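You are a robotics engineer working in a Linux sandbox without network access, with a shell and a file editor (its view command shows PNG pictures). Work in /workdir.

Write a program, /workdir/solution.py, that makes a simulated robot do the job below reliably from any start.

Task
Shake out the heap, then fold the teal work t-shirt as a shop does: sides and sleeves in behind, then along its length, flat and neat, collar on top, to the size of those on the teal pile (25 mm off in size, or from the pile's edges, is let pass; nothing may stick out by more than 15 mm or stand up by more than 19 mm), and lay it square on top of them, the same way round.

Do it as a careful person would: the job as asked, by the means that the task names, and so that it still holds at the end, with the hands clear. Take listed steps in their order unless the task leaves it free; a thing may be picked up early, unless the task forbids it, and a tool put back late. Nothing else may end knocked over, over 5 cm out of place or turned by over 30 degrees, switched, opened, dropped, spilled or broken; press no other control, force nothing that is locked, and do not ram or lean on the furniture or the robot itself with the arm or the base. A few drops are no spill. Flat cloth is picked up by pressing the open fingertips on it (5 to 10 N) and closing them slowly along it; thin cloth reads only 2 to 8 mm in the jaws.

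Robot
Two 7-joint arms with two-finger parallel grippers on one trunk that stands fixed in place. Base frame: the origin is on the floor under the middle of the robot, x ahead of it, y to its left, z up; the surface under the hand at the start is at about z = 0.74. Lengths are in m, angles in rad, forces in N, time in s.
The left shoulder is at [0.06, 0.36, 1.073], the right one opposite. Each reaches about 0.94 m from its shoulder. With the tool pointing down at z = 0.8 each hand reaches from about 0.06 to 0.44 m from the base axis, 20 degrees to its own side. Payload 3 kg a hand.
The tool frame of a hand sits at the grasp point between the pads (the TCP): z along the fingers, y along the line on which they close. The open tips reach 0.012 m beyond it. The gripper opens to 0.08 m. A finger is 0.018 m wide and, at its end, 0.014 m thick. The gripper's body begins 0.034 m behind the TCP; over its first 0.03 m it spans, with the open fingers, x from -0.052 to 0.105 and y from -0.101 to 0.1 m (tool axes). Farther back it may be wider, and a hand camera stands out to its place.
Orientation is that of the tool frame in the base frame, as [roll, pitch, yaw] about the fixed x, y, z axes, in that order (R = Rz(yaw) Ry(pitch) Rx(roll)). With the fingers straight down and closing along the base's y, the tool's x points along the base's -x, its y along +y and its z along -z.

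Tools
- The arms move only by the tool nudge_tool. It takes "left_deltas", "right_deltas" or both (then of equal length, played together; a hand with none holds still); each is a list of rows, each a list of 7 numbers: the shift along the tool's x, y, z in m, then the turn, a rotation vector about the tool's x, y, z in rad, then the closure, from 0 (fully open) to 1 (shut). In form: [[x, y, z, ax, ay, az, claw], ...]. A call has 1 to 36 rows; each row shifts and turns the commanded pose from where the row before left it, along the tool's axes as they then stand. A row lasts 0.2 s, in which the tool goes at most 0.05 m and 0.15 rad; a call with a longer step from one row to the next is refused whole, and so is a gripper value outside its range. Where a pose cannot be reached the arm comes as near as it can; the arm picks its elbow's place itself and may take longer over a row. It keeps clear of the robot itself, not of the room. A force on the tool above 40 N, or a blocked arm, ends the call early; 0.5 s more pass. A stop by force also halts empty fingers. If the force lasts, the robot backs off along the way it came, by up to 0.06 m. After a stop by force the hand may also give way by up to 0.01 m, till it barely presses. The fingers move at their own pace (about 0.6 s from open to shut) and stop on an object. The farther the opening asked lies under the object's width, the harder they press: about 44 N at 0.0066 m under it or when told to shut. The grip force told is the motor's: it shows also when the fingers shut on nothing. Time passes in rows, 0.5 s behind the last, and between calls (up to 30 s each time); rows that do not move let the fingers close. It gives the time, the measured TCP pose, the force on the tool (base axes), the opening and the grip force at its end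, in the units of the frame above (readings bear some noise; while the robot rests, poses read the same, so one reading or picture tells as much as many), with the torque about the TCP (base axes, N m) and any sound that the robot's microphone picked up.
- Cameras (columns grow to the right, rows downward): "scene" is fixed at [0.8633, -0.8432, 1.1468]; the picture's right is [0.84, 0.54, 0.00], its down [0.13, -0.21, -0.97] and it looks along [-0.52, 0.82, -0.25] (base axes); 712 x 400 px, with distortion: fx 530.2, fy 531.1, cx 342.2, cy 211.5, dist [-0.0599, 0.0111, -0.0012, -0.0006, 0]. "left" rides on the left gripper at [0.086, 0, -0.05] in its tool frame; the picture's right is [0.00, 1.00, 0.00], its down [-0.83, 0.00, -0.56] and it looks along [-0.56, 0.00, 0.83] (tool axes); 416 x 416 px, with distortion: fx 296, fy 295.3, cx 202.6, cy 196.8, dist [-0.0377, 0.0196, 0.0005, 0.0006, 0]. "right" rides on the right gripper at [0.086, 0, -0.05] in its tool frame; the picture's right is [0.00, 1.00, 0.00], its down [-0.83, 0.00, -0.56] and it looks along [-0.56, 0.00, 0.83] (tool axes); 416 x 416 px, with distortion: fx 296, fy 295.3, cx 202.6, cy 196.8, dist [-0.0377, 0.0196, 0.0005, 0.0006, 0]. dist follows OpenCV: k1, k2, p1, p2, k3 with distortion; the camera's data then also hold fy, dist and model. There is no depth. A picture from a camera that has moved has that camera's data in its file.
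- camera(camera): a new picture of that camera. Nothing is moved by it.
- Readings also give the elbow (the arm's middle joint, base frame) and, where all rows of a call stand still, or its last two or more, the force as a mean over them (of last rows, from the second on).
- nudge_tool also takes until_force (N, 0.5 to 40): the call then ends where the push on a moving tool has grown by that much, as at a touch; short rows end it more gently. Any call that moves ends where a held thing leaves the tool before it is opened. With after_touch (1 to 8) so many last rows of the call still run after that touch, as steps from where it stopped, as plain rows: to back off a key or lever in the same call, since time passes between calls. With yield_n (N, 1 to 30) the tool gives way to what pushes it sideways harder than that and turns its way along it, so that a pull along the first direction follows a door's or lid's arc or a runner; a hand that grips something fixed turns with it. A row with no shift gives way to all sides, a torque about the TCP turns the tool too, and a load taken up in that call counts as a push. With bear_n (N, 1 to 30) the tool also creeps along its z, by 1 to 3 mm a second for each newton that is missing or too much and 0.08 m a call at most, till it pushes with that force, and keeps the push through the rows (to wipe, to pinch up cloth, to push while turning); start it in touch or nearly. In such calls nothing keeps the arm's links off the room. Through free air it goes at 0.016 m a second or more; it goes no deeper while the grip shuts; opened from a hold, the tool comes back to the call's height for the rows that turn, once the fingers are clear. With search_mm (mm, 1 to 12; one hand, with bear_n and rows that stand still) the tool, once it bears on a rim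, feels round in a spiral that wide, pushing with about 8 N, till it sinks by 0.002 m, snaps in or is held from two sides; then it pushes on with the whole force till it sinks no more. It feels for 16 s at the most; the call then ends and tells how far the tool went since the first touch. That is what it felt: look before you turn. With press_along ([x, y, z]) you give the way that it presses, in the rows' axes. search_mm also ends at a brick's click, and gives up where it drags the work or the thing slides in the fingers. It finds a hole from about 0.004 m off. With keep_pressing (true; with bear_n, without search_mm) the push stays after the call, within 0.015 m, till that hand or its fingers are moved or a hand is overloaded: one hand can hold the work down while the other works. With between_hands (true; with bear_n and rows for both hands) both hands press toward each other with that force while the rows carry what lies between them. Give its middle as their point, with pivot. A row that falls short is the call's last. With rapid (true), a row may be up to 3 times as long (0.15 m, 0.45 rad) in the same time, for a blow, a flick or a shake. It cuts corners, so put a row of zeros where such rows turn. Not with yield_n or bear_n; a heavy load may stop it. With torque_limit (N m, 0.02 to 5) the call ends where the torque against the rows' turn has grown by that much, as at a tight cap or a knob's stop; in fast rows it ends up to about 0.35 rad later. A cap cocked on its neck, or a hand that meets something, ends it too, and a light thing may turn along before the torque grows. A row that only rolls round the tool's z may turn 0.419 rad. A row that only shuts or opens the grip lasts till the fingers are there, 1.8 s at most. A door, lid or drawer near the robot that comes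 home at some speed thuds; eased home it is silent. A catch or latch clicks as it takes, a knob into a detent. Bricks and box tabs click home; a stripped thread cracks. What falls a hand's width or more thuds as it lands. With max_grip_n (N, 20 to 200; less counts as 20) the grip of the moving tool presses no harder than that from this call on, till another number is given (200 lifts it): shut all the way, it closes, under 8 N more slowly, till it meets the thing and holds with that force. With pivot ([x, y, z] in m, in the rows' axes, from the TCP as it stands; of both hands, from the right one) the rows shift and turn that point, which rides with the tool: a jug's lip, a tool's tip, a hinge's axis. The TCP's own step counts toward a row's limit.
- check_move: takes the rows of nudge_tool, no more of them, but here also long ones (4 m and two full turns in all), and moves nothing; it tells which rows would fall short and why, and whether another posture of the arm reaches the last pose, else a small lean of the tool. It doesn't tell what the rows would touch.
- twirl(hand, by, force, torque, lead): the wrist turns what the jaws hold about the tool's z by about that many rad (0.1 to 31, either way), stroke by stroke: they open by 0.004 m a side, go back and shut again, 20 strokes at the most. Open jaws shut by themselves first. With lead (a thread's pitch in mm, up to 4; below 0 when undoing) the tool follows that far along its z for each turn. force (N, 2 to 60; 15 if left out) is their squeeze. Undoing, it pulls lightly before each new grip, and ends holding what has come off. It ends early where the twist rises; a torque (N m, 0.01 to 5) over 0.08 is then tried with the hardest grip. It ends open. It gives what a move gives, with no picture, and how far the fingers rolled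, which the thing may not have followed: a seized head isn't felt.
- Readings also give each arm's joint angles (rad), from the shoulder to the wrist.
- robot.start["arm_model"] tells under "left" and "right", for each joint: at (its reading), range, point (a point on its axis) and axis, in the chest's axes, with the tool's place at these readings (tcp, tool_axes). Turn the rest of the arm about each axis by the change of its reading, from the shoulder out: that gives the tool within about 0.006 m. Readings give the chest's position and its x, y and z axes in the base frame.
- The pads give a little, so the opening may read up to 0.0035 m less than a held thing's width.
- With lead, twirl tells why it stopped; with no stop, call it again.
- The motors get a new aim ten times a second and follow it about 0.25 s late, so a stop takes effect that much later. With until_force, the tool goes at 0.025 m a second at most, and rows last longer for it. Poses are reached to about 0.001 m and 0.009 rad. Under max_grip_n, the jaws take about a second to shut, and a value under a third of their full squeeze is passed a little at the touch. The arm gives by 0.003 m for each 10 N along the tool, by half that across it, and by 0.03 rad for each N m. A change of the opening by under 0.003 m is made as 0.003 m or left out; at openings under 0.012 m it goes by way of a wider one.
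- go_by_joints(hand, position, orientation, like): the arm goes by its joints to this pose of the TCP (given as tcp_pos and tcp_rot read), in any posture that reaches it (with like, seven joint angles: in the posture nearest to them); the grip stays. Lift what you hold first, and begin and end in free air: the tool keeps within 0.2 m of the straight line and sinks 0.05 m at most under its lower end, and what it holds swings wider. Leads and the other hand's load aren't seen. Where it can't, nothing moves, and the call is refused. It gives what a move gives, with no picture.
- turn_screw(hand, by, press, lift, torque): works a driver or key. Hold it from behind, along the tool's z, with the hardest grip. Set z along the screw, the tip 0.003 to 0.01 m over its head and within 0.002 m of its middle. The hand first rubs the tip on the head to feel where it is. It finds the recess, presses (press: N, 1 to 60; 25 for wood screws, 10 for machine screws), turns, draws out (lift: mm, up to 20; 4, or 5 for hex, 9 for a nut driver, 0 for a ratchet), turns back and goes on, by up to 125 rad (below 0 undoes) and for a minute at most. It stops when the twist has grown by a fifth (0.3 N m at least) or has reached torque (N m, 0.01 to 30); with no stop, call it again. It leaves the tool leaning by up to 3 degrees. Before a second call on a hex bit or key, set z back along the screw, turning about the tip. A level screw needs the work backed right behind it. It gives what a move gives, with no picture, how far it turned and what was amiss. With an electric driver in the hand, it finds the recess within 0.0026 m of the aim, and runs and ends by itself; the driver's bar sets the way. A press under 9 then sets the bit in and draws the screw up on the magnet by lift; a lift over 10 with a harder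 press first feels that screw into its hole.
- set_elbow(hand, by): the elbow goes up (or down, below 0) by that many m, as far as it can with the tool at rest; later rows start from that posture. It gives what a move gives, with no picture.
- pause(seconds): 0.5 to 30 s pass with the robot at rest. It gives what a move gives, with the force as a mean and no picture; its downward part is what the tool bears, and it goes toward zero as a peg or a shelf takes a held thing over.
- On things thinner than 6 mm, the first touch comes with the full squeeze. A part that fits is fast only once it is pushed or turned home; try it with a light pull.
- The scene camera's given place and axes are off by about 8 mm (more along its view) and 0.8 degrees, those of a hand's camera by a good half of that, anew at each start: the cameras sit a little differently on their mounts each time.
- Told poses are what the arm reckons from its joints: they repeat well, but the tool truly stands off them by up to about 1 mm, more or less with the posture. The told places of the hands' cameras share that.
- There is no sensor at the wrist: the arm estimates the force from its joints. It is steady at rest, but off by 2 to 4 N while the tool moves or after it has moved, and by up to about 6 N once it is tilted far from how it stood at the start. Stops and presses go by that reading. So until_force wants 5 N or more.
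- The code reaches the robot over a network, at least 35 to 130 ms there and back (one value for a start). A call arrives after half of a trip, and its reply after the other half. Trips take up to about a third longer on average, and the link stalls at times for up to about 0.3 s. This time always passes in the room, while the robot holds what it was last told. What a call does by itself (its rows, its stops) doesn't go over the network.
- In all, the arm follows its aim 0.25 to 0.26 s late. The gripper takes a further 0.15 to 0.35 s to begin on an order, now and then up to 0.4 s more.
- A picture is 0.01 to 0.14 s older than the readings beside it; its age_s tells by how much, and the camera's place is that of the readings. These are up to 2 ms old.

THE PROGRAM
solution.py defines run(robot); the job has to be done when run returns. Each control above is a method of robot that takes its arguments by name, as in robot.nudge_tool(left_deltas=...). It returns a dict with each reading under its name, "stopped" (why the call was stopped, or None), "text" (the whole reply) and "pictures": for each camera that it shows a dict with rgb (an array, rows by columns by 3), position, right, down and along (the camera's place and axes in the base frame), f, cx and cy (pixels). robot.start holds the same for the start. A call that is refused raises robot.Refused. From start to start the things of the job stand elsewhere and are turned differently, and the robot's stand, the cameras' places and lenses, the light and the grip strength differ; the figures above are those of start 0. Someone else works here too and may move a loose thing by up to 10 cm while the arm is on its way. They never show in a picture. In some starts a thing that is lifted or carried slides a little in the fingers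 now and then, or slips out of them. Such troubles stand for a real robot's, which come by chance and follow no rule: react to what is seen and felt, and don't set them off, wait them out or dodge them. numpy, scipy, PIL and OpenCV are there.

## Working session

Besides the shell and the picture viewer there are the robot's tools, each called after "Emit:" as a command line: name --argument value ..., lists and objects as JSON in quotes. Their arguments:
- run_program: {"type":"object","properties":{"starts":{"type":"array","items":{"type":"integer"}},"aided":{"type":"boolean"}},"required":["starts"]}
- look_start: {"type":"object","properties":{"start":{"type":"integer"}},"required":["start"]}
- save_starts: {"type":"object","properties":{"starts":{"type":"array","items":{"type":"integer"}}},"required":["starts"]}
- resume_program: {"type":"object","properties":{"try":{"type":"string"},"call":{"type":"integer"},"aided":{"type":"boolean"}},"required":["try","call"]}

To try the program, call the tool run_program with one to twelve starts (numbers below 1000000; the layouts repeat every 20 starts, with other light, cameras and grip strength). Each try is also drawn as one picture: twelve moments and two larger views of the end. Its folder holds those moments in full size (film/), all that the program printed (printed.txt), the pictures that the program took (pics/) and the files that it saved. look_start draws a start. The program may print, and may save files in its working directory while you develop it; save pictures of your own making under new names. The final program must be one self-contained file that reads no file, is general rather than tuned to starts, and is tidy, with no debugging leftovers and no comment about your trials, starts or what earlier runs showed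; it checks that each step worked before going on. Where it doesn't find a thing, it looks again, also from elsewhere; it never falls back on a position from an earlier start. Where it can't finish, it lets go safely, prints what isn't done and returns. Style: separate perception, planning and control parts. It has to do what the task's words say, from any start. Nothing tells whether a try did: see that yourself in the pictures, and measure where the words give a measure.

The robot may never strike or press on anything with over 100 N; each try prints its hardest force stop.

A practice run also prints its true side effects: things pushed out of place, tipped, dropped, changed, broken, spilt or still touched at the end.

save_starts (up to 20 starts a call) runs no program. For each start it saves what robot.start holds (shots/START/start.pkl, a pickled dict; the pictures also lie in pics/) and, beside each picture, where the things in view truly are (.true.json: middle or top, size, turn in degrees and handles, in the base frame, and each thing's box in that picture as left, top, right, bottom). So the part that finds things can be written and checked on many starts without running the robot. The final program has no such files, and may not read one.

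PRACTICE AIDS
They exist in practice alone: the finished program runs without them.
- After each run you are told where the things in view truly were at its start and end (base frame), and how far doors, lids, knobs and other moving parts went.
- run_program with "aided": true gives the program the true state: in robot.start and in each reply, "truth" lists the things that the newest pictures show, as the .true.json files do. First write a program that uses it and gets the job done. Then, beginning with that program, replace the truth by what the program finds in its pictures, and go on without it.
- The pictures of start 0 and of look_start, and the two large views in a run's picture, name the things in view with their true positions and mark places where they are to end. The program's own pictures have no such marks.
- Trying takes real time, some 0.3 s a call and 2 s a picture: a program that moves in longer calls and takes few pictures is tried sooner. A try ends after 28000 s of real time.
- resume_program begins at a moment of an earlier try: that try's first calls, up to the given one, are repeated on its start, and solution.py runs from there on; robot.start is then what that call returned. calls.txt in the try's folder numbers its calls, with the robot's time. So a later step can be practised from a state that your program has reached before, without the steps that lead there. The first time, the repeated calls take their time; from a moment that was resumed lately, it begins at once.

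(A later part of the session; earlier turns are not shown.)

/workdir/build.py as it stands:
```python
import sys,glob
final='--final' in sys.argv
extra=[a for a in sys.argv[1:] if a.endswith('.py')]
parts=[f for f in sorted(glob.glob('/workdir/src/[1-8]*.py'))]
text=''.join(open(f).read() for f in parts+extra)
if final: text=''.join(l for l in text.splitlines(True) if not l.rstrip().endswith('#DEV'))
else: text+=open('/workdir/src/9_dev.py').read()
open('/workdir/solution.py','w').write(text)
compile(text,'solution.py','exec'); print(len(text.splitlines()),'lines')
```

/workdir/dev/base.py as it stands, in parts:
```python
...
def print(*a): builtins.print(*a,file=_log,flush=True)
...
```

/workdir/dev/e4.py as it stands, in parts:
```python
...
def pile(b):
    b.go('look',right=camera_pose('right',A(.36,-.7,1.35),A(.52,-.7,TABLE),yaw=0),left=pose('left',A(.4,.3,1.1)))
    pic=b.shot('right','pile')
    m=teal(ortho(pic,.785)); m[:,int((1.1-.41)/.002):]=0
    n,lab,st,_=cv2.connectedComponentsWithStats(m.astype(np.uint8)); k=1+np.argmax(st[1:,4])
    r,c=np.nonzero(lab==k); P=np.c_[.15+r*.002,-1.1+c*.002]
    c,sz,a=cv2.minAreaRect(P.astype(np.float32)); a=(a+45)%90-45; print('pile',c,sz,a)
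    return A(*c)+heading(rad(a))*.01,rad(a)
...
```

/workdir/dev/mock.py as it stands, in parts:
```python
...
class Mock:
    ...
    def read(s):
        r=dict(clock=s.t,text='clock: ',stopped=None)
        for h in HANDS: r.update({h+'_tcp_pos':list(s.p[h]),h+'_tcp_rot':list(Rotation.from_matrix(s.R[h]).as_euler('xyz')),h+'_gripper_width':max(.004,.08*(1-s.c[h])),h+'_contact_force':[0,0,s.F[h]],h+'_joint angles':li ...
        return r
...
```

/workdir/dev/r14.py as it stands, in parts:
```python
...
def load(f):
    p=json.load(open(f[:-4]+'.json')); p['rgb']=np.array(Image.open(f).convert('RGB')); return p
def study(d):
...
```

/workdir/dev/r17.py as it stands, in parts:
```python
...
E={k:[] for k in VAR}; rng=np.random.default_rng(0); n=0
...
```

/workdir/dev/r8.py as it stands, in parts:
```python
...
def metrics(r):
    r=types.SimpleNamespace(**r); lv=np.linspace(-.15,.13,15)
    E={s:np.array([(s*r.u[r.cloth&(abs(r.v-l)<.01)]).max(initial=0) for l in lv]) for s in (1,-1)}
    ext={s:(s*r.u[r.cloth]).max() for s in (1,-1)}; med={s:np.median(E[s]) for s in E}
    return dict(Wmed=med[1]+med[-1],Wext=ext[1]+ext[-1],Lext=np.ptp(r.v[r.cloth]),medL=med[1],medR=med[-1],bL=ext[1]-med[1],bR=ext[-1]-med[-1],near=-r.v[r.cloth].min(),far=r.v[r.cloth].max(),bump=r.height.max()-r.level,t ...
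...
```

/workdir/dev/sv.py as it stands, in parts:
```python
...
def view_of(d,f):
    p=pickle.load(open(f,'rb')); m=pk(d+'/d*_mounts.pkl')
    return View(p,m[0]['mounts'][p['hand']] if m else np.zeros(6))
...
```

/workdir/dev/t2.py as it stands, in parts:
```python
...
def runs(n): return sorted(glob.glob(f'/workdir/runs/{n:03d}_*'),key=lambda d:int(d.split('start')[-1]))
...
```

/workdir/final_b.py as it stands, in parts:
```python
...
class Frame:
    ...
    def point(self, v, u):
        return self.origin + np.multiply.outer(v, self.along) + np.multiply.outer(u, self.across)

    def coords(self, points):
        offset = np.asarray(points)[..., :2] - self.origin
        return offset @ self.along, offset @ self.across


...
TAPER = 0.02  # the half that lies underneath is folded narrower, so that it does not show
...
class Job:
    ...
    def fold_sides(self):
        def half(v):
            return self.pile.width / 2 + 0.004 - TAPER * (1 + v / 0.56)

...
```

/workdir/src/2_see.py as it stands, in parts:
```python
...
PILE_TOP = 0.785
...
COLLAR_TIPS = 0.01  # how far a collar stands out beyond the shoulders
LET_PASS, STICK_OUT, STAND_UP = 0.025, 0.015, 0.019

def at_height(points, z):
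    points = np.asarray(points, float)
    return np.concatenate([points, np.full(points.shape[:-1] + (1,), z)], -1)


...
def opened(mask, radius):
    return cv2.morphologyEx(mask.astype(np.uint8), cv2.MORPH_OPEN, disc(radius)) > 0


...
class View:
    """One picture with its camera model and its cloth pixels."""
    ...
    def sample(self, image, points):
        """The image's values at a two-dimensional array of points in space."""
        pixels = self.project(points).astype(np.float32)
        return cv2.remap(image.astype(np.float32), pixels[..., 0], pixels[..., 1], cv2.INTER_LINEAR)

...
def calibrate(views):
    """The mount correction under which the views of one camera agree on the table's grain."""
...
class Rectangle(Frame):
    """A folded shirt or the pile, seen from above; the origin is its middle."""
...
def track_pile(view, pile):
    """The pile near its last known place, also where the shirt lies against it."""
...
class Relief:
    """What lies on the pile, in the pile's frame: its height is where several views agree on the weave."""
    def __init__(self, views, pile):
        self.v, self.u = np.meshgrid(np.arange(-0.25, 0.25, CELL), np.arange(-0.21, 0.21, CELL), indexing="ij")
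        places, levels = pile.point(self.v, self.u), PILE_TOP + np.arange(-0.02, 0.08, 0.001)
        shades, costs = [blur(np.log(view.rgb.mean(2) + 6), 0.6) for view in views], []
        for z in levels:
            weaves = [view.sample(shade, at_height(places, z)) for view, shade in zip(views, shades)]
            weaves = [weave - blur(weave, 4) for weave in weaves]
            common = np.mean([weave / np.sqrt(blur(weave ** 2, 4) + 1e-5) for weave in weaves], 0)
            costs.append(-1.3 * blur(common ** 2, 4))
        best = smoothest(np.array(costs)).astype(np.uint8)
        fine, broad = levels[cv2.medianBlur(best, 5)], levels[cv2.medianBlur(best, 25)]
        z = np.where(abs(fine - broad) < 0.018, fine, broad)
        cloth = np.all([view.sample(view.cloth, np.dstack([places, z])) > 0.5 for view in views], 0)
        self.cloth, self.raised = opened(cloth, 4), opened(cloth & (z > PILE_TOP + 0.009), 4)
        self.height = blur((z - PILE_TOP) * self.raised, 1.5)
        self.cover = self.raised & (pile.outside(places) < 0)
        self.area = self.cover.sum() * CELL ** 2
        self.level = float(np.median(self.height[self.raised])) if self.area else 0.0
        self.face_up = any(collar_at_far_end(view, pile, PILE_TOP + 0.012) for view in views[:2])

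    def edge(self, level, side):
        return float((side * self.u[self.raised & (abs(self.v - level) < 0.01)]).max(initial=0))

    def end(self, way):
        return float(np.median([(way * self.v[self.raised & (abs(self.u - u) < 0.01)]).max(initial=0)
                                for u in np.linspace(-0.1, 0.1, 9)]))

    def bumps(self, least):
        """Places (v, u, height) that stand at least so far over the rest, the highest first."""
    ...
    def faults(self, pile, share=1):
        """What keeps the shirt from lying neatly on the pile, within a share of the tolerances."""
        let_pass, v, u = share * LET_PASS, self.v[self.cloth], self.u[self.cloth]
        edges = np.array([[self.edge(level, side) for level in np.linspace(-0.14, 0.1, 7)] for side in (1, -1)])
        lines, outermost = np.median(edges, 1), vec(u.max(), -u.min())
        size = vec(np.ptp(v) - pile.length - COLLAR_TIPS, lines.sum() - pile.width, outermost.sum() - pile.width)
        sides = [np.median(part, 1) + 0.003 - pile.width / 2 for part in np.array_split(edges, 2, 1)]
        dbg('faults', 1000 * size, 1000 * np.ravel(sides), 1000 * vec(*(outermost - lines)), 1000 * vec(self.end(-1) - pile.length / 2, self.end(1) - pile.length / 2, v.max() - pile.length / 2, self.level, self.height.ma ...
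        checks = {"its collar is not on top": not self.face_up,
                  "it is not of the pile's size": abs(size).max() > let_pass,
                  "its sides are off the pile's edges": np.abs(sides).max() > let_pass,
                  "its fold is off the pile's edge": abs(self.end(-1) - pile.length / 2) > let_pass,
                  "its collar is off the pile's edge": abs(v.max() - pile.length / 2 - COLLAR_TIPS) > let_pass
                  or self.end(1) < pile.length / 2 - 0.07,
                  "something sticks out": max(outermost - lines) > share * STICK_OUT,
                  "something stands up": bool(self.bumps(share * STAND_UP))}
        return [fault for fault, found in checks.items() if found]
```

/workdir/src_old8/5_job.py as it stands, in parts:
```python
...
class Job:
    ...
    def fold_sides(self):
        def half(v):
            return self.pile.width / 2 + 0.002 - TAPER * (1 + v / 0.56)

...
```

View /workdir/dev/v.png

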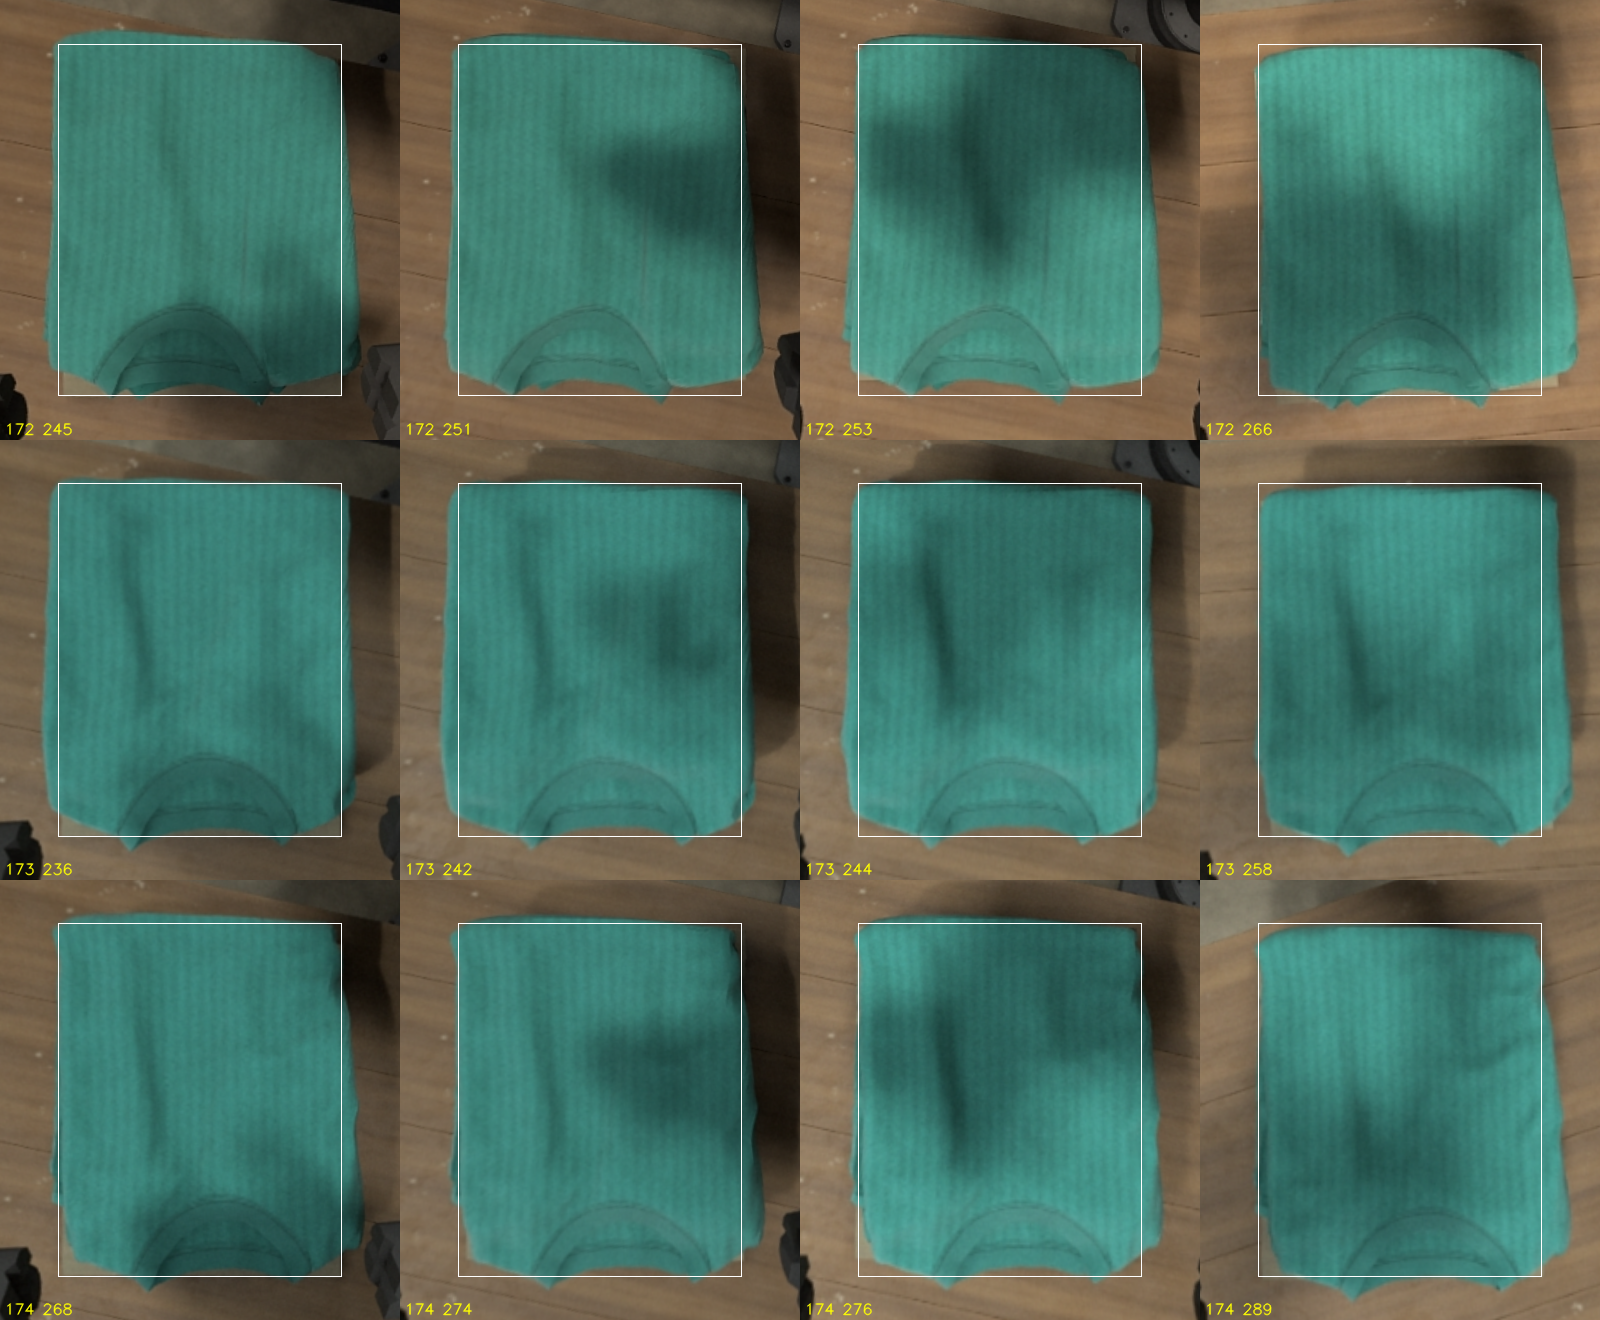

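View /workdir/runs/046_start172/film.png

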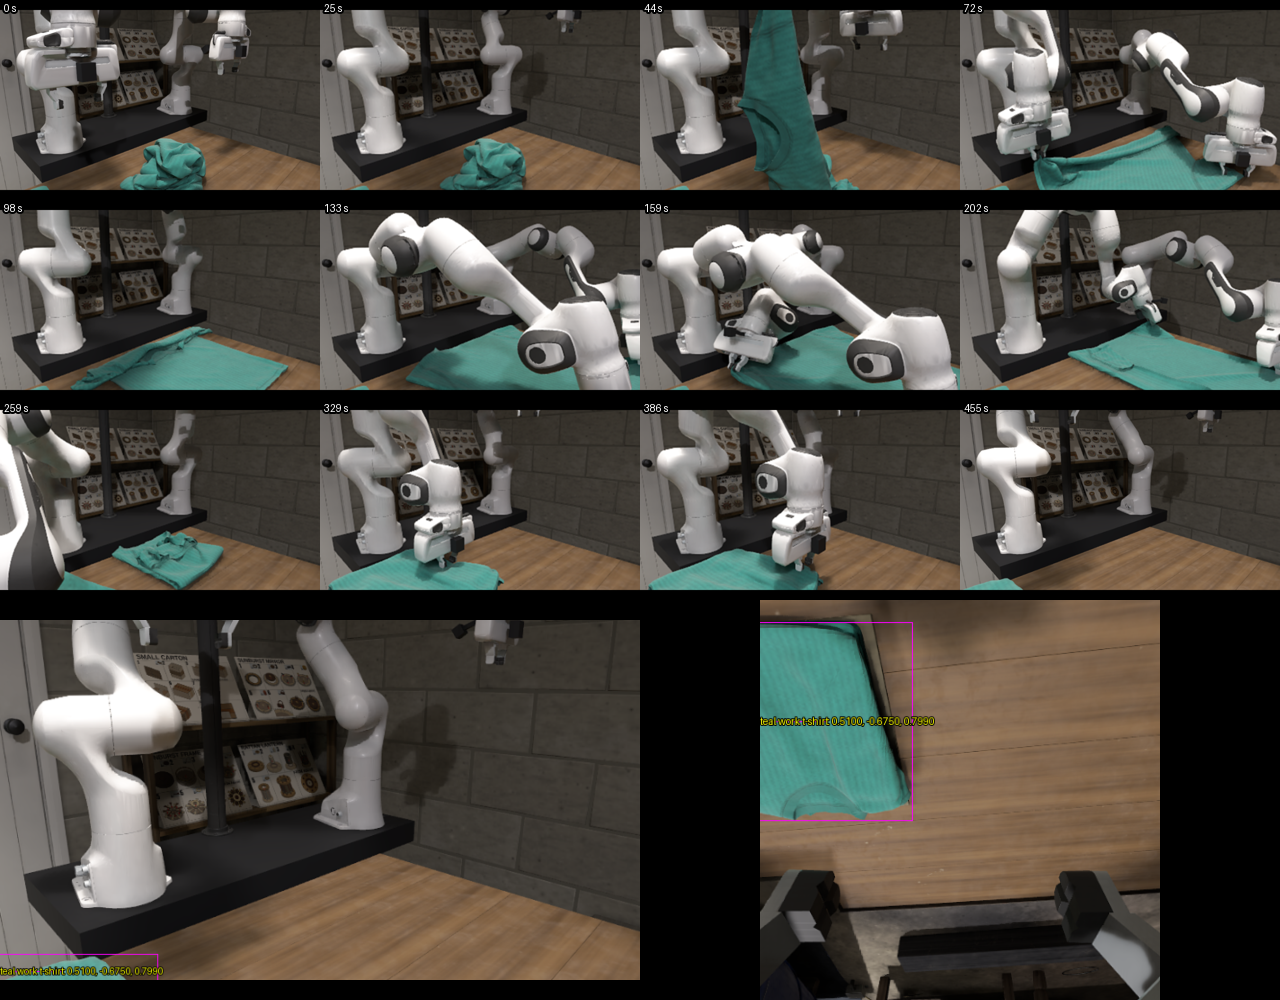

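```bash
cd /workdir; cat > dev/r19.py <<'E'
exec(open('/workdir/dev/r14.py').read().split("if __name__=='__main__':\n    ims")[0])
for n in (45,46):
  for d in runs(n):
    s=study(d)
    F=[f for f in sorted(glob.glob(d+'/pics/*.png')) if not os.path.basename(f).startswith('000')]
    R=[f for f in F if 'right' in f]; c='/workdir/dev/cache/m_'+sid(d)+'.pkl'
    if not os.path.exists(c): pickle.dump(calibrate([View(load(f)) for f in R[:4]]),open(c,'wb'))
    m=pickle.load(open(c,'rb')); vw=lambda f:View(load(f),m)
    r=types.SimpleNamespace(**s['lays'][-1][-1]); p=Rectangle(*r.pile)
    sv=[f for f in R if abs(load(f)['position'][2]-1.42)<.01][-1]; p=track_pile(vw(sv),p)
    I=[f for f in R if abs(load(f)['position'][2]-1.23)<.025][-5:]
    V_,U_=np.meshgrid(np.arange(-.23,.23,.001),np.arange(-.2,.2,.001),indexing='ij'); E={}
    for sg,f in ((1,I[3]),(-1,I[2])):
        v=vw(f); cl=opened(v.sample(v.cloth,at_height(p.point(V_,U_),PILE_TOP+.018))>.5,2)
        E[sg]=np.array([(sg*U_[i][cl[i]]).max(initial=0) for i in range(80,371)])
    v=vw(I[4]); cl=v.sample(v.cloth,at_height(p.point(V_,U_),PILE_TOP+.018))>.5; near=-V_[cl].min()
    v=vw(I[0]); cl=v.sample(v.cloth,at_height(p.point(V_,U_),PILE_TOP+.005))>.5; far=V_[cl].max()
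    mt=metrics(s['lays'][-1][-1]); k=lambda x:round(1000*x)
    print(sid(d),'Wext',k(E[1].max()+E[-1].max()),'(relief',k(mt['Wext']),') Wmed',k(np.median(E[1])+np.median(E[-1])),'(',k(mt['Wmed']),') maxL,R',k(E[1].max()),k(E[-1].max()),'bulge',k(E[1].max()-np.median(E[1])),k(E[-1].max()-np.median(E[-1])),'L',k(near+far),'near',k(near),'far',k(far))
E
python3 dev/r19.py
```

```text
140 Wext 304 (relief 292 ) Wmed 292 ( 280 ) maxL,R 147 157 bulge 8 4 L 378 near 187 far 191
141 Wext 301 (relief 290 ) Wmed 291 ( 282 ) maxL,R 145 156 bulge 5 5 L 379 near 184 far 195
142 Wext 298 (relief 292 ) Wmed 291 ( 284 ) maxL,R 144 154 bulge 4 3 L 371 near 188 far 183
143 Wext 300 (relief 286 ) Wmed 292 ( 280 ) maxL,R 151 149 bulge 3 5 L 372 near 181 far 191
145 Wext 299 (relief 294 ) Wmed 288 ( 284 ) maxL,R 148 151 bulge 3 8 L 365 near 186 far 179
146 Wext 304 (relief 306 ) Wmed 297 ( 280 ) maxL,R 151 153 bulge 3 4 L 379 near 188 far 191
149 Wext 290 (relief 276 ) Wmed 277 ( 266 ) maxL,R 138 152 bulge 5 8 L 371 near 185 far 186
155 Wext 304 (relief 290 ) Wmed 291 ( 282 ) maxL,R 147 157 bulge 6 7 L 375 near 180 far 195
156 Wext 301 (relief 290 ) Wmed 290 ( 282 ) maxL,R 152 149 bulge 5 6 L 373 near 185 far 188
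157 Wext 310 (relief 302 ) Wmed 302 ( 290 ) maxL,R 152 158 bulge 4 4 L 375 near 182 far 193
158 Wext 296 (relief 286 ) Wmed 287 ( 278 ) maxL,R 145 151 bulge 4 5 L 377 near 182 far 195
159 Wext 306 (relief 288 ) Wmed 294 ( 278 ) maxL,R 155 151 bulge 6 6 L 375 near 186 far 189
164 Wext 295 (relief 280 ) Wmed 283 ( 276 ) maxL,R 143 152 bulge 3 9 L 365 near 181 far 184
166 Wext 302 (relief 286 ) Wmed 290 ( 272 ) maxL,R 157 145 bulge 7 5 L 371 near 179 far 192
167 Wext 295 (relief 282 ) Wmed 286 ( 276 ) maxL,R 150 145 bulge 4 5 L 378 near 190 far 188
168 Wext 294 (relief 280 ) Wmed 286 ( 272 ) maxL,R 145 149 bulge 3 5 L 371 near 182 far 189
170 Wext 294 (relief 286 ) Wmed 284 ( 278 ) maxL,R 143 151 bulge 4 6 L 372 near 186 far 186
171 Wext 290 (relief 286 ) Wmed 280 ( 274 ) maxL,R 145 145 bulge 6 4 L 373 near 186 far 187
172 Wext 317 (relief 294 ) Wmed 297 ( 286 ) maxL,R 160 157 bulge 9 11 L 370 near 184 far 186
173 Wext 314 (relief 298 ) Wmed 297 ( 290 ) maxL,R 153 161 bulge 4 13 L 369 near 179 far 190
174 Wext 311 (relief 302 ) Wmed 298 ( 284 ) maxL,R 162 149 bulge 9 4 L 374 near 184 far 190
176 Wext 292 (relief 282 ) Wmed 283 ( 276 ) maxL,R 140 152 bulge 5 4 L 373 near 186 far 187
```

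```bash
cd /workdir; cat > dev/r20.py <<'E'
exec(open('/workdir/dev/r8.py').read().split("if __name__=='__main__':\n  for n")[0])
A=[]
for d in runs(44)+runs(42)+runs(38):
    F=sorted(glob.glob(d+'/p*_inspect_right.pkl')); L=pk(d+'/d*_laid.pkl')
    for j in sorted({0,len(L)-1}):
        if j<0 or len(F)<5*j+5: continue
        fs=F[5*j:5*j+5]; p=Rectangle(*L[j]['pile']); vs=[view_of(d,f) for f in fs]; r=Relief(vs,p)
        if r.area<.06: continue
        out={}
        for sg,k in ((1,3),(-1,2)):
            v=vs[k]; t=[q for q in pickle.load(open(fs[k],'rb'))['truth'] if 'work' in q['name']]
            if not t: break
            box=t[0]['box']; cl=opened(v.cloth,1); n,lab,st,_=cv2.connectedComponentsWithStats(cl.astype(np.uint8)); m=lab==1+st[1:,4].argmax()
            rows,cols=np.nonzero(m); px=.44/296*1000
            gap=(box[0]-cols.min()) if sg>0 else (cols.max()+1-box[2])
            V_,U_=np.meshgrid(np.arange(-.23,.23,.001),np.arange(-.2,.2,.001),indexing='ij')
            c=opened(v.sample(v.cloth,at_height(p.point(V_,U_),PILE_TOP+.018))>.5,2)
            out[sg]=(1000*(sg*U_[c][abs(V_[c]+.005)<.146]).max(),gap*px,1000*(sg*r.u[r.cloth]).max(),box)
        if len(out)==2:
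            A.append([out[1][0],out[1][1],out[1][2],out[-1][0],out[-1][1],out[-1][2]]); print(sid(d),j,'L sil/over/relief',np.round(A[-1][:3]),'R',np.round(A[-1][3:]),out[1][3],flush=True)
print(np.median(A,0)); print({k:v for k,v in t[0].items()})
E
timeout 170 python3 dev/r20.py
```

```text
Traceback (most recent call last):
  File "/workdir/dev/r20.py", line 13, in <module>
    box=t[0]['box']; cl=opened(v.cloth,1); n,lab,st,_=cv2.connectedComponentsWithStats(cl.astype(np.uint8)); m=lab==1+st[1:,4].argmax()
        ~~~~^^^^^^^
KeyError: 'box'
```

```bash
cd /workdir; python3 - <<'E'
import glob,pickle,json
f=sorted(glob.glob('runs/044_start129/p*_inspect_right.pkl'))[-1]
for q in pickle.load(open(f,'rb'))['truth']: print(q)
print(glob.glob('runs/044_start129/*/*true*')[:5], glob.glob('runs/044_start129/film/*')[:30])
fs=glob.glob('shots/*/pics/*right*true.json')[:1]
for f in fs: print(open(f).read()[:900])
E
```

```text
{'name': 'teal work t-shirt', 'centre': [0.467, -0.471, 0.8], 'corners': [[0.656, -0.564, 0.799], [0.602, -0.306, 0.793], [0.285, -0.37, 0.81], [0.339, -0.644, 0.802]], 'top_z': 0.821, 'own_corners': [[0.593, -0.364, 0.797], [0.605, -0.5, 0.801], [0.572, -0.527, 0.802], [0.546, -0.383, 0.81]], 'lies_open': 0.29, 'neck': [0.647, -0.429, 0.79]}
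{'name': 'folded teal t-shirt', 'centre': [0.483, -0.46, 0.778], 'size': [0.286, 0.372, 0.02], 'yaw': -77.0, 'tilt': 0, 'foot_top_z': [0.769, 0.788]}
{'name': 'folded teal t-shirt', 'centre': [0.487, -0.462, 0.758], 'size': [0.286, 0.372, 0.02], 'yaw': -80.0, 'tilt': 0, 'foot_top_z': [0.745, 0.771]}
{'name': 'laundry board', 'centre': [0.484, -0.465, 0.744], 'size': [0.31, 0.37, 0.009], 'yaw': -78.0, 'tilt': 0, 'foot_top_z': [0.74, 0.749]}
[] ['runs/044_start129/film/08_270s.png', 'runs/044_start129/film/04_102s.png', 'runs/044_start129/film/06_166s.png', 'runs/044_start129/film/11_496s.png', 'runs/044_start129/film/05_137s.png', 'runs/044_start129/film/07_215s.png', 'runs/044_start129/film/02_49s.png', 'runs/044_start129/film/00_0s.png', 'runs/044_start129/film/09_341s.png', 'runs/044_start129/film/01_27s.png', 'runs/044_start129/film/10_404s.png', 'runs/044_start129/film/03_77s.png']
{"time_s": 0.0, "things": [{"name": "teal work t-shirt", "centre": [0.519, -0.235, 0.781], "corners": [[0.621, -0.306, 0.749], [0.584, -0.15, 0.798], [0.419, -0.171, 0.748], [0.443, -0.365, 0.749]], "top_z": 0.871, "own_corners": [[0.424, -0.248, 0.749], [0.527, -0.213, 0.741], [0.433, -0.342, 0.748], [0.444, -0.171, 0.741]], "lies_open": 0.12, "neck": [0.625, -0.27, 0.744], "box": [312, 21, 425, 235]}, {"name": "folded teal t-shirt", "centre": [0.507, -0.689, 0.778], "size": [0.286, 0.372, 0.02], "yaw": -103.0, "tilt": 0, "foot_top_z": [0.769, 0.788], "box": [-19, -24, 148, 244]}, {"name": "folded teal t-shirt", "centre": [0.509, -0.694, 0.758], "size": [0.286, 0.372, 0.02], "yaw": -105.0, "tilt": 0, "foot_top_z": [0.745, 0.771], "box": [140, -24, 152, 70]}, {"name": "laundry board", "centre": [0.506, -0.694, 0.744], "size": [0.31, 0.37, 0.009], "yaw": -104.0, "tilt": 0, "foot_top_z": [
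```

```bash
cd /workdir; cat > dev/r20.py <<'E'
exec(open('/workdir/dev/r8.py').read().split("if __name__=='__main__':\n  for n")[0])
A=[]
for d in runs(44)+runs(42)+runs(38):
    F=sorted(glob.glob(d+'/p*_inspect_right.pkl')); L=pk(d+'/d*_laid.pkl'); j=len(L)-1
    if j<0 or len(F)<5*j+5: continue
    fs=F[5*j:5*j+5]; p=Rectangle(*L[j]['pile']); vs=[view_of(d,f) for f in fs]; r=Relief(vs,p)
    if r.area<.06: continue
    t=[q for q in pickle.load(open(fs[4],'rb'))['truth'] if 'work' in q['name']][0]
    V_,U_=np.meshgrid(np.arange(-.23,.23,.001),np.arange(-.2,.2,.001),indexing='ij'); row=[]
    C=sorted([(*p.coords(c),c[2]) for c in t['corners']],key=lambda c:(c[0]>0,c[1]))
    for v,u,z in C:
        sg=np.sign(u); w=vs[3 if sg>0 else 2]; c=opened(w.sample(w.cloth,at_height(p.point(V_,U_),PILE_TOP+.018))>.5,2)
        b=lambda vv:abs(vv-(v-np.sign(v)*.006))<.008
        row+=[abs(u),(sg*U_[c&b(V_)]).max(initial=0),(sg*r.u[r.cloth&b(r.v)]).max(initial=0),z-PILE_TOP]
    row=1000*np.array(row).reshape(4,4); A.append(row); print(sid(d),*[np.round(x).astype(int) for x in row],'top',round(1000*(t['top_z']-PILE_TOP)),round(1000*r.height.max()),flush=True)
A=np.array(A); print('sil-true',np.median(A[...,1]-A[...,0],0),'relief-true',np.median(A[...,2]-A[...,0],0))
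E
timeout 170 python3 dev/r20.py
```

```text
129 [140 141 136  17] [139 141 136  25] [140 139 140  14] [123 132 124   8] top 36 33
113 [149 149 140   8] [138 136 128  20] [145 142 144   3] [147 144 134   4] top 38 35
85 [145 144 140  19] [141 139 134  13] [122 124 124   8] [146 148 142   9] top 36 34
87 [142 141 134  20] [135 135 130  15] [132 138 132  18] [136 140 136  10] top 38 37
90 [130 134 132  22] [140 142 140  23] [136 139 140   9] [131 138 134  29] top 36 34
91 [129 139 128  11] [128 134 126  17] [115 114 112   6] [156 153 148  -9] top 36 33
95 [129 139 130  24] [141 144 142  24] [125 126 122  21] [157 160 158  24] top 36 34
97 [143 145 142  14] [136 139 132  14] [137 135 134   9] [159 159 152   5] top 35 33
98 [129 136 124  28] [145 145 144  14] [120 120 118  16] [131 140 130  31] top 40 41
99 [144 146 140  20] [135 139 134  13] [126 131 128   9] [149 150 146  27] top 39 35
sil-true [1.762 1.933 0.219 2.523] relief-true [-4.291 -2.391 -0.624 -1.552]
```

```bash
cd /workdir; cp -r src src_old10; python3 - <<'E'
def sub(f,a,b,n=1):
    s=open(f).read(); assert s.count(a)==n,(f,a,s.count(a)); open(f,'w').write(s.replace(a,b))
S='src/2_see.py'; J='src/5_job.py'
sub(J,"self.pile.width / 2 + 0.004 - TAPER","self.pile.width / 2 + 0.002 - TAPER")
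sub(S,'''        cloth = np.all([view.sample(view.cloth, np.dstack([places, z])) > 0.5 for view in views], 0)
''','''        cloth, flanks = (np.all([view.sample(view.cloth, points) > 0.5 for view in views], 0)
                         for points in (np.dstack([places, z]), at_height(places, PILE_TOP + FLANK_HEIGHT)))
        self.widest = np.ptp(self.u[opened(flanks, 2)]) - EDGE_BLUR
''')
sub(S,"lines.sum() - pile.width, outermost.sum() - pile.width)","lines.sum() - pile.width, self.widest - pile.width)")
sub(S,'''LET_PASS, STICK_OUT''','''FLANK_HEIGHT = 0.018  # where the rounded sides of a folded shirt are widest
EDGE_BLUR = 0.004  # by how much pictures widen cloth
LET_PASS, STICK_OUT''')
E
cat > dev/r21.py <<'E'
exec(open('/workdir/dev/r14.py').read().split("if __name__=='__main__':\n    ims")[0])
for d in runs(int(sys.argv[1])):
    s=study(d)
    F=[f for f in sorted(glob.glob(d+'/pics/*.png')) if not os.path.basename(f).startswith('000')]
    R=[f for f in F if 'right' in f]; m=pickle.load(open('/workdir/dev/cache/m_'+sid(d)+'.pkl','rb')); vw=lambda f:View(load(f),m)
    sv=[f for f in R if abs(load(f)['position'][2]-1.42)<.01][-1]; p=track_pile(vw(sv),Rectangle(*s['lays'][-1][-1]['pile']))
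    r=Relief([vw(f) for f in [f for f in R if abs(load(f)['position'][2]-1.23)<.025][-5:]],p)
    print(sid(d),round(1000*r.widest),round(1000*(r.widest-p.width)),r.faults(p,.8),r.faults(p),flush=True)
E
(OMP_NUM_THREADS=1 python3 dev/r21.py 45 > /tmp/a45 2>&1 &  OMP_NUM_THREADS=1 python3 dev/r21.py 46 > /tmp/a46 2>&1; wait); cat /tmp/a45 /tmp/a46; python3 build.py --final; diff solution.py final_b.py; python3 dev/mock.py runs/043_start124 2>&1 | tail -2; awk 'length>120' solution.py
```

```text
140 294 10 [] []
141 290 7 [] []
142 290 6 [] []
143 292 9 [] []
145 294 11 [] []
146 296 12 [] []
149 280 -2 [] []
155 294 12 [] []
156 292 10 [] []
157 302 18 [] []
158 286 2 [] []
159 290 7 [] []
164 284 2 [] []
166 286 5 [] []
167 288 6 [] []
168 282 0 [] []
170 286 4 [] []
171 284 0 [] []
172 300 18 [] []
173 302 19 [] []
174 294 10 [] []
176 288 8 [] []
1480 lines
91,92d90
< FLANK_HEIGHT = 0.018  # where the rounded sides of a folded shirt are widest
< EDGE_BLUR = 0.004  # by how much pictures widen cloth
499,501c497
<         cloth, flanks = (np.all([view.sample(view.cloth, points) > 0.5 for view in views], 0)
<                          for points in (np.dstack([places, z]), at_height(places, PILE_TOP + FLANK_HEIGHT)))
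<         self.widest = np.ptp(self.u[opened(flanks, 2)]) - EDGE_BLUR
---
>         cloth = np.all([view.sample(view.cloth, np.dstack([places, z])) > 0.5 for view in views], 0)
549c545
<         size = vec(np.ptp(v) - pile.length - COLLAR_TIPS, lines.sum() - pile.width, self.widest - pile.width)
---
>         size = vec(np.ptp(v) - pile.length - COLLAR_TIPS, lines.sum() - pile.width, outermost.sum() - pile.width)
1257c1253
<             return self.pile.width / 2 + 0.002 - TAPER * (1 + v / 0.56)
---
>             return self.pile.width / 2 + 0.004 - TAPER * (1 + v / 0.56)
The shirt lies folded on the pile.
clock 330.79999999999967
```

```bash
cd /workdir; python3 - <<'E'
def sub(f,a,b,n=1):
    s=open(f).read(); assert s.count(a)==n,(f,a,s.count(a)); open(f,'w').write(s.replace(a,b))
S='src/2_see.py'
sub(S,'''        cloth, flanks = (np.all([view.sample(view.cloth, points) > 0.5 for view in views], 0)
                         for points in (np.dstack([places, z]), at_height(places, PILE_TOP + FLANK_HEIGHT)))
        self.widest = np.ptp(self.u[opened(flanks, 2)]) - EDGE_BLUR
''','''        cloth = np.all([view.sample(view.cloth, np.dstack([places, z])) > 0.5 for view in views], 0)
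''')
sub(S,'''for view in views[:2])

''','''for view in views[:2])
        self.widest = self.flank(views, pile, 1) + self.flank(views, pile, -1)

    def flank(self, views, pile, side):
        """How far the cloth reaches to one side at any height, in the view from most nearly above that side."""
        view = max(views, key=lambda view: side * pile.coords(view.eye)[1])
        seen = view.sample(view.cloth, at_height(pile.point(self.v, self.u), PILE_TOP + FLANK_HEIGHT)) > 0.5
        return float((side * self.u[opened(seen, 2)]).max(initial=0)) - EDGE_BLUR

''')
sub(S,"EDGE_BLUR = 0.004  # by how much pictures widen cloth","EDGE_BLUR = 0.003  # how far outside an edge pictures show it")
E
(OMP_NUM_THREADS=1 python3 dev/r21.py 45 > /tmp/a45 2>&1 &  OMP_NUM_THREADS=1 python3 dev/r21.py 46 > /tmp/a46 2>&1; wait); cat /tmp/a45 /tmp/a46; python3 build.py --final; diff solution.py final_b.py; python3 dev/mock.py runs/043_start124 2>&1 | tail -2; awk 'length>120' solution.py; cp solution.py final_c.py
```

```text
140 296 12 [] []
141 294 11 [] []
142 290 6 [] []
143 292 9 [] []
145 292 9 [] []
146 296 12 [] []
149 282 0 [] []
155 296 14 [] []
156 294 12 [] []
157 304 20 [] []
158 288 4 [] []
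159 298 15 [] []
164 288 6 [] []
166 294 13 [] []
167 286 4 [] []
168 286 4 [] []
170 286 4 [] []
171 282 -2 [] []
172 310 28 ["it is not of the pile's size"] ["it is not of the pile's size"]
173 306 23 ["it is not of the pile's size"] []
174 302 18 [] []
176 286 6 [] []
1485 lines
91,92d90
< FLANK_HEIGHT = 0.018  # where the rounded sides of a folded shirt are widest
< EDGE_BLUR = 0.003  # how far outside an edge pictures show it
506,512d503
<         self.widest = self.flank(views, pile, 1) + self.flank(views, pile, -1)
< 
<     def flank(self, views, pile, side):
<         """How far the cloth reaches to one side at any height, in the view from most nearly above that side."""
<         view = max(views, key=lambda view: side * pile.coords(view.eye)[1])
<         seen = view.sample(view.cloth, at_height(pile.point(self.v, self.u), PILE_TOP + FLANK_HEIGHT)) > 0.5
<         return float((side * self.u[opened(seen, 2)]).max(initial=0)) - EDGE_BLUR
554c545
<         size = vec(np.ptp(v) - pile.length - COLLAR_TIPS, lines.sum() - pile.width, self.widest - pile.width)
---
>         size = vec(np.ptp(v) - pile.length - COLLAR_TIPS, lines.sum() - pile.width, outermost.sum() - pile.width)
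1262c1253
<             return self.pile.width / 2 + 0.002 - TAPER * (1 + v / 0.56)
---
>             return self.pile.width / 2 + 0.004 - TAPER * (1 + v / 0.56)
The shirt lies folded on the pile.
clock 330.79999999999967
```

Emit:
run_program --starts '[192,193,194,197,180,181,183]'

```text
start 192: the program ran to its end; ended at 444 s after 213 calls; force stops 0; side effects: none; picture: runs/047_start192/film.png
truly, at the start (base frame, m): teal work t-shirt middle [0.519, -0.235, 0.781], its own corners (two of the hem, then the upper outer ends) [[0.424, -0.248, 0.749], [0.527, -0.213, 0.741], [0.433, -0.342, 0.748], [0.444, -0.171, 0.741]], the middle of its top edge [0.625, -0.269, 0.744], 12% lying open; folded teal t-shirt middle [0.523, -0.676, 0.778], turned -91.0 degrees; folded teal t-shirt middle [0.528, -0.687, 0.758], turned -94.0 degrees; laundry board middle [0.523, -0.682, 0.744], turned -92.0 degrees
truly, at the end (base frame, m): teal work t-shirt middle [0.508, -0.67, 0.799], its own corners (two of the hem, then the upper outer ends) [[0.661, -0.561, 0.797], [0.626, -0.755, 0.797], [0.606, -0.779, 0.798], [0.592, -0.693, 0.793]], the middle of its top edge [0.692, -0.656, 0.79], 31% lying open
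The shirt lies folded on the pile.

start 193: the program ran to its end; ended at 432 s after 201 calls; force stops 0; side effects: none; picture: runs/047_start193/film.png
truly, at the start (base frame, m): teal work t-shirt middle [0.531, -0.265, 0.781], its own corners (two of the hem, then the upper outer ends) [[0.626, -0.252, 0.749], [0.523, -0.287, 0.741], [0.617, -0.158, 0.748], [0.606, -0.329, 0.741]], the middle of its top edge [0.425, -0.231, 0.744], 12% lying open; folded teal t-shirt middle [0.528, -0.678, 0.778], turned -92.0 degrees; folded teal t-shirt middle [0.533, -0.689, 0.758], turned -94.0 degrees; laundry board middle [0.528, -0.684, 0.744], turned -93.0 degrees
truly, at the end (base frame, m): teal work t-shirt middle [0.508, -0.677, 0.799], its own corners (two of the hem, then the upper outer ends) [[0.667, -0.58, 0.802], [0.634, -0.776, 0.796], [0.593, -0.782, 0.798], [0.604, -0.646, 0.793]], the middle of its top edge [0.693, -0.687, 0.79], 30% lying open
The shirt lies folded on the pile.

start 194: the program ran to its end; ended at 511 s after 220 calls; force stops 0; side effects: none; picture: runs/047_start194/film.png
truly, at the start (base frame, m): teal work t-shirt middle [0.519, -0.235, 0.781], its own corners (two of the hem, then the upper outer ends) [[0.424, -0.248, 0.749], [0.527, -0.213, 0.741], [0.433, -0.342, 0.748], [0.444, -0.171, 0.741]], the middle of its top edge [0.625, -0.269, 0.744], 12% lying open
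truly, at the end (base frame, m): teal work t-shirt middle [0.497, -0.701, 0.8], its own corners (two of the hem, then the upper outer ends) [[0.668, -0.62, 0.79], [0.592, -0.817, 0.795], [0.554, -0.82, 0.8], [0.608, -0.697, 0.799]], the middle of its top edge [0.673, -0.756, 0.79], 30% lying open
The shirt lies folded on the pile.

start 197: the program ran to its end; ended at 381 s after 173 calls; force stops 0; side effects: none; picture: runs/047_start197/film.png
truly, at the start (base frame, m): teal work t-shirt middle [0.531, -0.265, 0.781], its own corners (two of the hem, then the upper outer ends) [[0.626, -0.252, 0.749], [0.523, -0.287, 0.741], [0.617, -0.158, 0.748], [0.606, -0.329, 0.741]], the middle of its top edge [0.425, -0.231, 0.744], 12% lying open; folded teal t-shirt middle [0.508, -0.745, 0.778], turned -80.0 degrees; folded teal t-shirt middle [0.513, -0.744, 0.758], turned -83.0 degrees; laundry board middle [0.51, -0.751, 0.744], turned -81.0 degrees
truly, at the end (base frame, m): teal work t-shirt middle [0.492, -0.743, 0.8], its own corners (two of the hem, then the upper outer ends) [[0.626, -0.647, 0.797], [0.631, -0.79, 0.798], [0.596, -0.789, 0.801], [0.586, -0.716, 0.793]], the middle of its top edge [0.674, -0.722, 0.79], 29% lying open
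The shirt lies folded on the pile.

start 180: the program ran to its end; ended at 457 s after 213 calls; force stops 0; side effects: none; picture: runs/047_start180/film.png
truly, at the start (base frame, m): teal work t-shirt middle [0.519, -0.235, 0.781], its own corners (two of the hem, then the upper outer ends) [[0.424, -0.248, 0.749], [0.527, -0.213, 0.741], [0.433, -0.342, 0.748], [0.444, -0.171, 0.741]], the middle of its top edge [0.625, -0.269, 0.744], 12% lying open
truly, at the end (base frame, m): teal work t-shirt middle [0.484, -0.724, 0.8], its own corners (two of the hem, then the upper outer ends) [[0.625, -0.663, 0.797], [0.617, -0.848, 0.795], [0.577, -0.811, 0.8], [0.57, -0.688, 0.793]], the middle of its top edge [0.66, -0.74, 0.79], 30% lying open
The shirt lies folded on the pile.

start 181: the program ran to its end; ended at 1021 s after 442 calls; force stops 0; side effects: none; picture: runs/047_start181/film.png
truly, at the start (base frame, m): teal work t-shirt middle [0.531, -0.265, 0.781], its own corners (two of the hem, then the upper outer ends) [[0.626, -0.252, 0.749], [0.523, -0.287, 0.741], [0.617, -0.158, 0.748], [0.606, -0.329, 0.741]], the middle of its top edge [0.425, -0.231, 0.744], 12% lying open; folded teal t-shirt middle [0.529, -0.747, 0.778], turned -85.0 degrees; folded teal t-shirt middle [0.534, -0.75, 0.758], turned -88.0 degrees; laundry board middle [0.53, -0.752, 0.744], turned -86.0 degrees
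truly, at the end (base frame, m): teal work t-shirt middle [0.514, -0.738, 0.8], its own corners (two of the hem, then the upper outer ends) [[0.632, -0.652, 0.802], [0.657, -0.807, 0.796], [0.618, -0.793, 0.805], [0.606, -0.686, 0.803]], the middle of its top edge [0.698, -0.735, 0.79], 30% lying open
Setback: the shirt lies askew
The shirt lies folded on the pile.

start 183: the program ran to its end; ended at 523 s after 242 calls; force stops 0; side effects: none; picture: runs/047_start183/film.png
truly, at the start (base frame, m): teal work t-shirt middle [0.519, -0.235, 0.781], its own corners (two of the hem, then the upper outer ends) [[0.424, -0.248, 0.749], [0.527, -0.213, 0.741], [0.433, -0.342, 0.748], [0.444, -0.171, 0.741]], the middle of its top edge [0.625, -0.269, 0.744], 12% lying open; folded teal t-shirt middle [0.507, -0.689, 0.778], turned -103.0 degrees
truly, at the end (base frame, m): teal work t-shirt middle [0.488, -0.674, 0.8], its own corners (two of the hem, then the upper outer ends) [[0.663, -0.612, 0.797], [0.595, -0.788, 0.795], [0.562, -0.79, 0.8], [0.574, -0.636, 0.798]], the middle of its top edge [0.668, -0.686, 0.79], 30% lying open
Setback: the shirt lies askew
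The shirt lies folded on the pile.
```

```bash
cd /workdir; cmp solution.py final_c.py && echo same; python3 dev/r14.py 47; python3 dev/r19.py >/dev/null 2>&1 & sed -i 's/for n in (45,46):/for n in (47,):/' dev/r19.py; kill %1 2>/dev/null; python3 dev/r19.py; python3 dev/r21.py 47; python3 - <<'E'
exec(open('/workdir/dev/r14.py').read().split("if __name__=='__main__':\n    ims")[0])
s=study('/workdir/runs/047_start181')
for k,l in enumerate(s['lays']):
    for r in [r for r in l if r['area']>.05][-1:]: print(181,k,*[f'{q}={1000*x:.0f}' for q,x in metrics(r).items()],r['faults'],r.get('widest'))
E
grep -cE "dbg|DEV|pickle|truth|open\(" solution.py
```

```text
same
180 0 4 Wmed=280 Wext=288 Lext=362 medL=144 medR=136 bL=6 bR=2 near=178 far=184 bump=10 top=33 pw=282 pl=350 True []
     board off [-10.  12.] turn -1.6
181 1 2 Wmed=282 Wext=286 Lext=362 medL=142 medR=140 bL=2 bR=2 near=180 far=182 bump=9 top=34 pw=282 pl=354 True []
     board off [-6.  7.] turn -1.7
183 0 5 Wmed=282 Wext=292 Lext=358 medL=146 medR=136 bL=2 bR=8 near=176 far=182 bump=11 top=38 pw=283 pl=354 True []
     board off [-4. 15.] turn -2.8
192 0 4 Wmed=280 Wext=292 Lext=372 medL=146 medR=134 bL=4 bR=8 near=182 far=190 bump=12 top=36 pw=284 pl=354 True []
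     board off [-7.  8.] turn -3.3
193 0 4 Wmed=274 Wext=278 Lext=364 medL=140 medR=134 bL=2 bR=2 near=182 far=182 bump=7 top=31 pw=282 pl=352 True []
     board off [-10.   5.] turn -1.6
194 0 3 Wmed=276 Wext=284 Lext=366 medL=140 medR=136 bL=2 bR=6 near=182 far=184 bump=10 top=35 pw=282 pl=353 True []
     board off [-10.  10.] turn -2.4
197 0 2 Wmed=264 Wext=274 Lext=362 medL=132 medR=132 bL=8 bR=2 near=182 far=180 bump=9 top=34 pw=282 pl=354 True []
     board off [-6. 10.] turn -2.5
180 Wext 302 (relief 288 ) Wmed 287 ( 280 ) maxL,R 156 146 bulge 8 7 L 366 near 178 far 188
181 Wext 299 (relief 286 ) Wmed 289 ( 282 ) maxL,R 154 145 bulge 7 3 L 372 near 182 far 190
183 Wext 298 (relief 292 ) Wmed 293 ( 282 ) maxL,R 153 145 bulge 2 3 L 368 near 180 far 188
192 Wext 307 (relief 292 ) Wmed 294 ( 280 ) maxL,R 156 151 bulge 4 9 L 378 near 184 far 194
193 Wext 299 (relief 278 ) Wmed 287 ( 274 ) maxL,R 148 151 bulge 5 7 L 371 near 185 far 186
194 Wext 298 (relief 284 ) Wmed 288 ( 276 ) maxL,R 154 144 bulge 6 4 L 376 near 186 far 190
197 Wext 287 (relief 274 ) Wmed 276 ( 264 ) maxL,R 144 143 bulge 4 7 L 370 near 184 far 186
180 294 12 [] []
181 294 12 [] []
183 292 9 [] []
192 300 16 ['something sticks out'] ['something sticks out']
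193 292 10 [] []
194 290 8 [] []
197 280 -2 [] []
181 0 Wmed=264 Wext=270 Lext=368 medL=132 medR=132 bL=2 bR=4 near=182 far=186 bump=11 top=37 pw=282 pl=354 [] 0.28000000000000025
181 1 Wmed=282 Wext=286 Lext=362 medL=142 medR=140 bL=2 bR=2 near=180 far=182 bump=9 top=34 pw=282 pl=354 [] 0.29200000000000026
0
```

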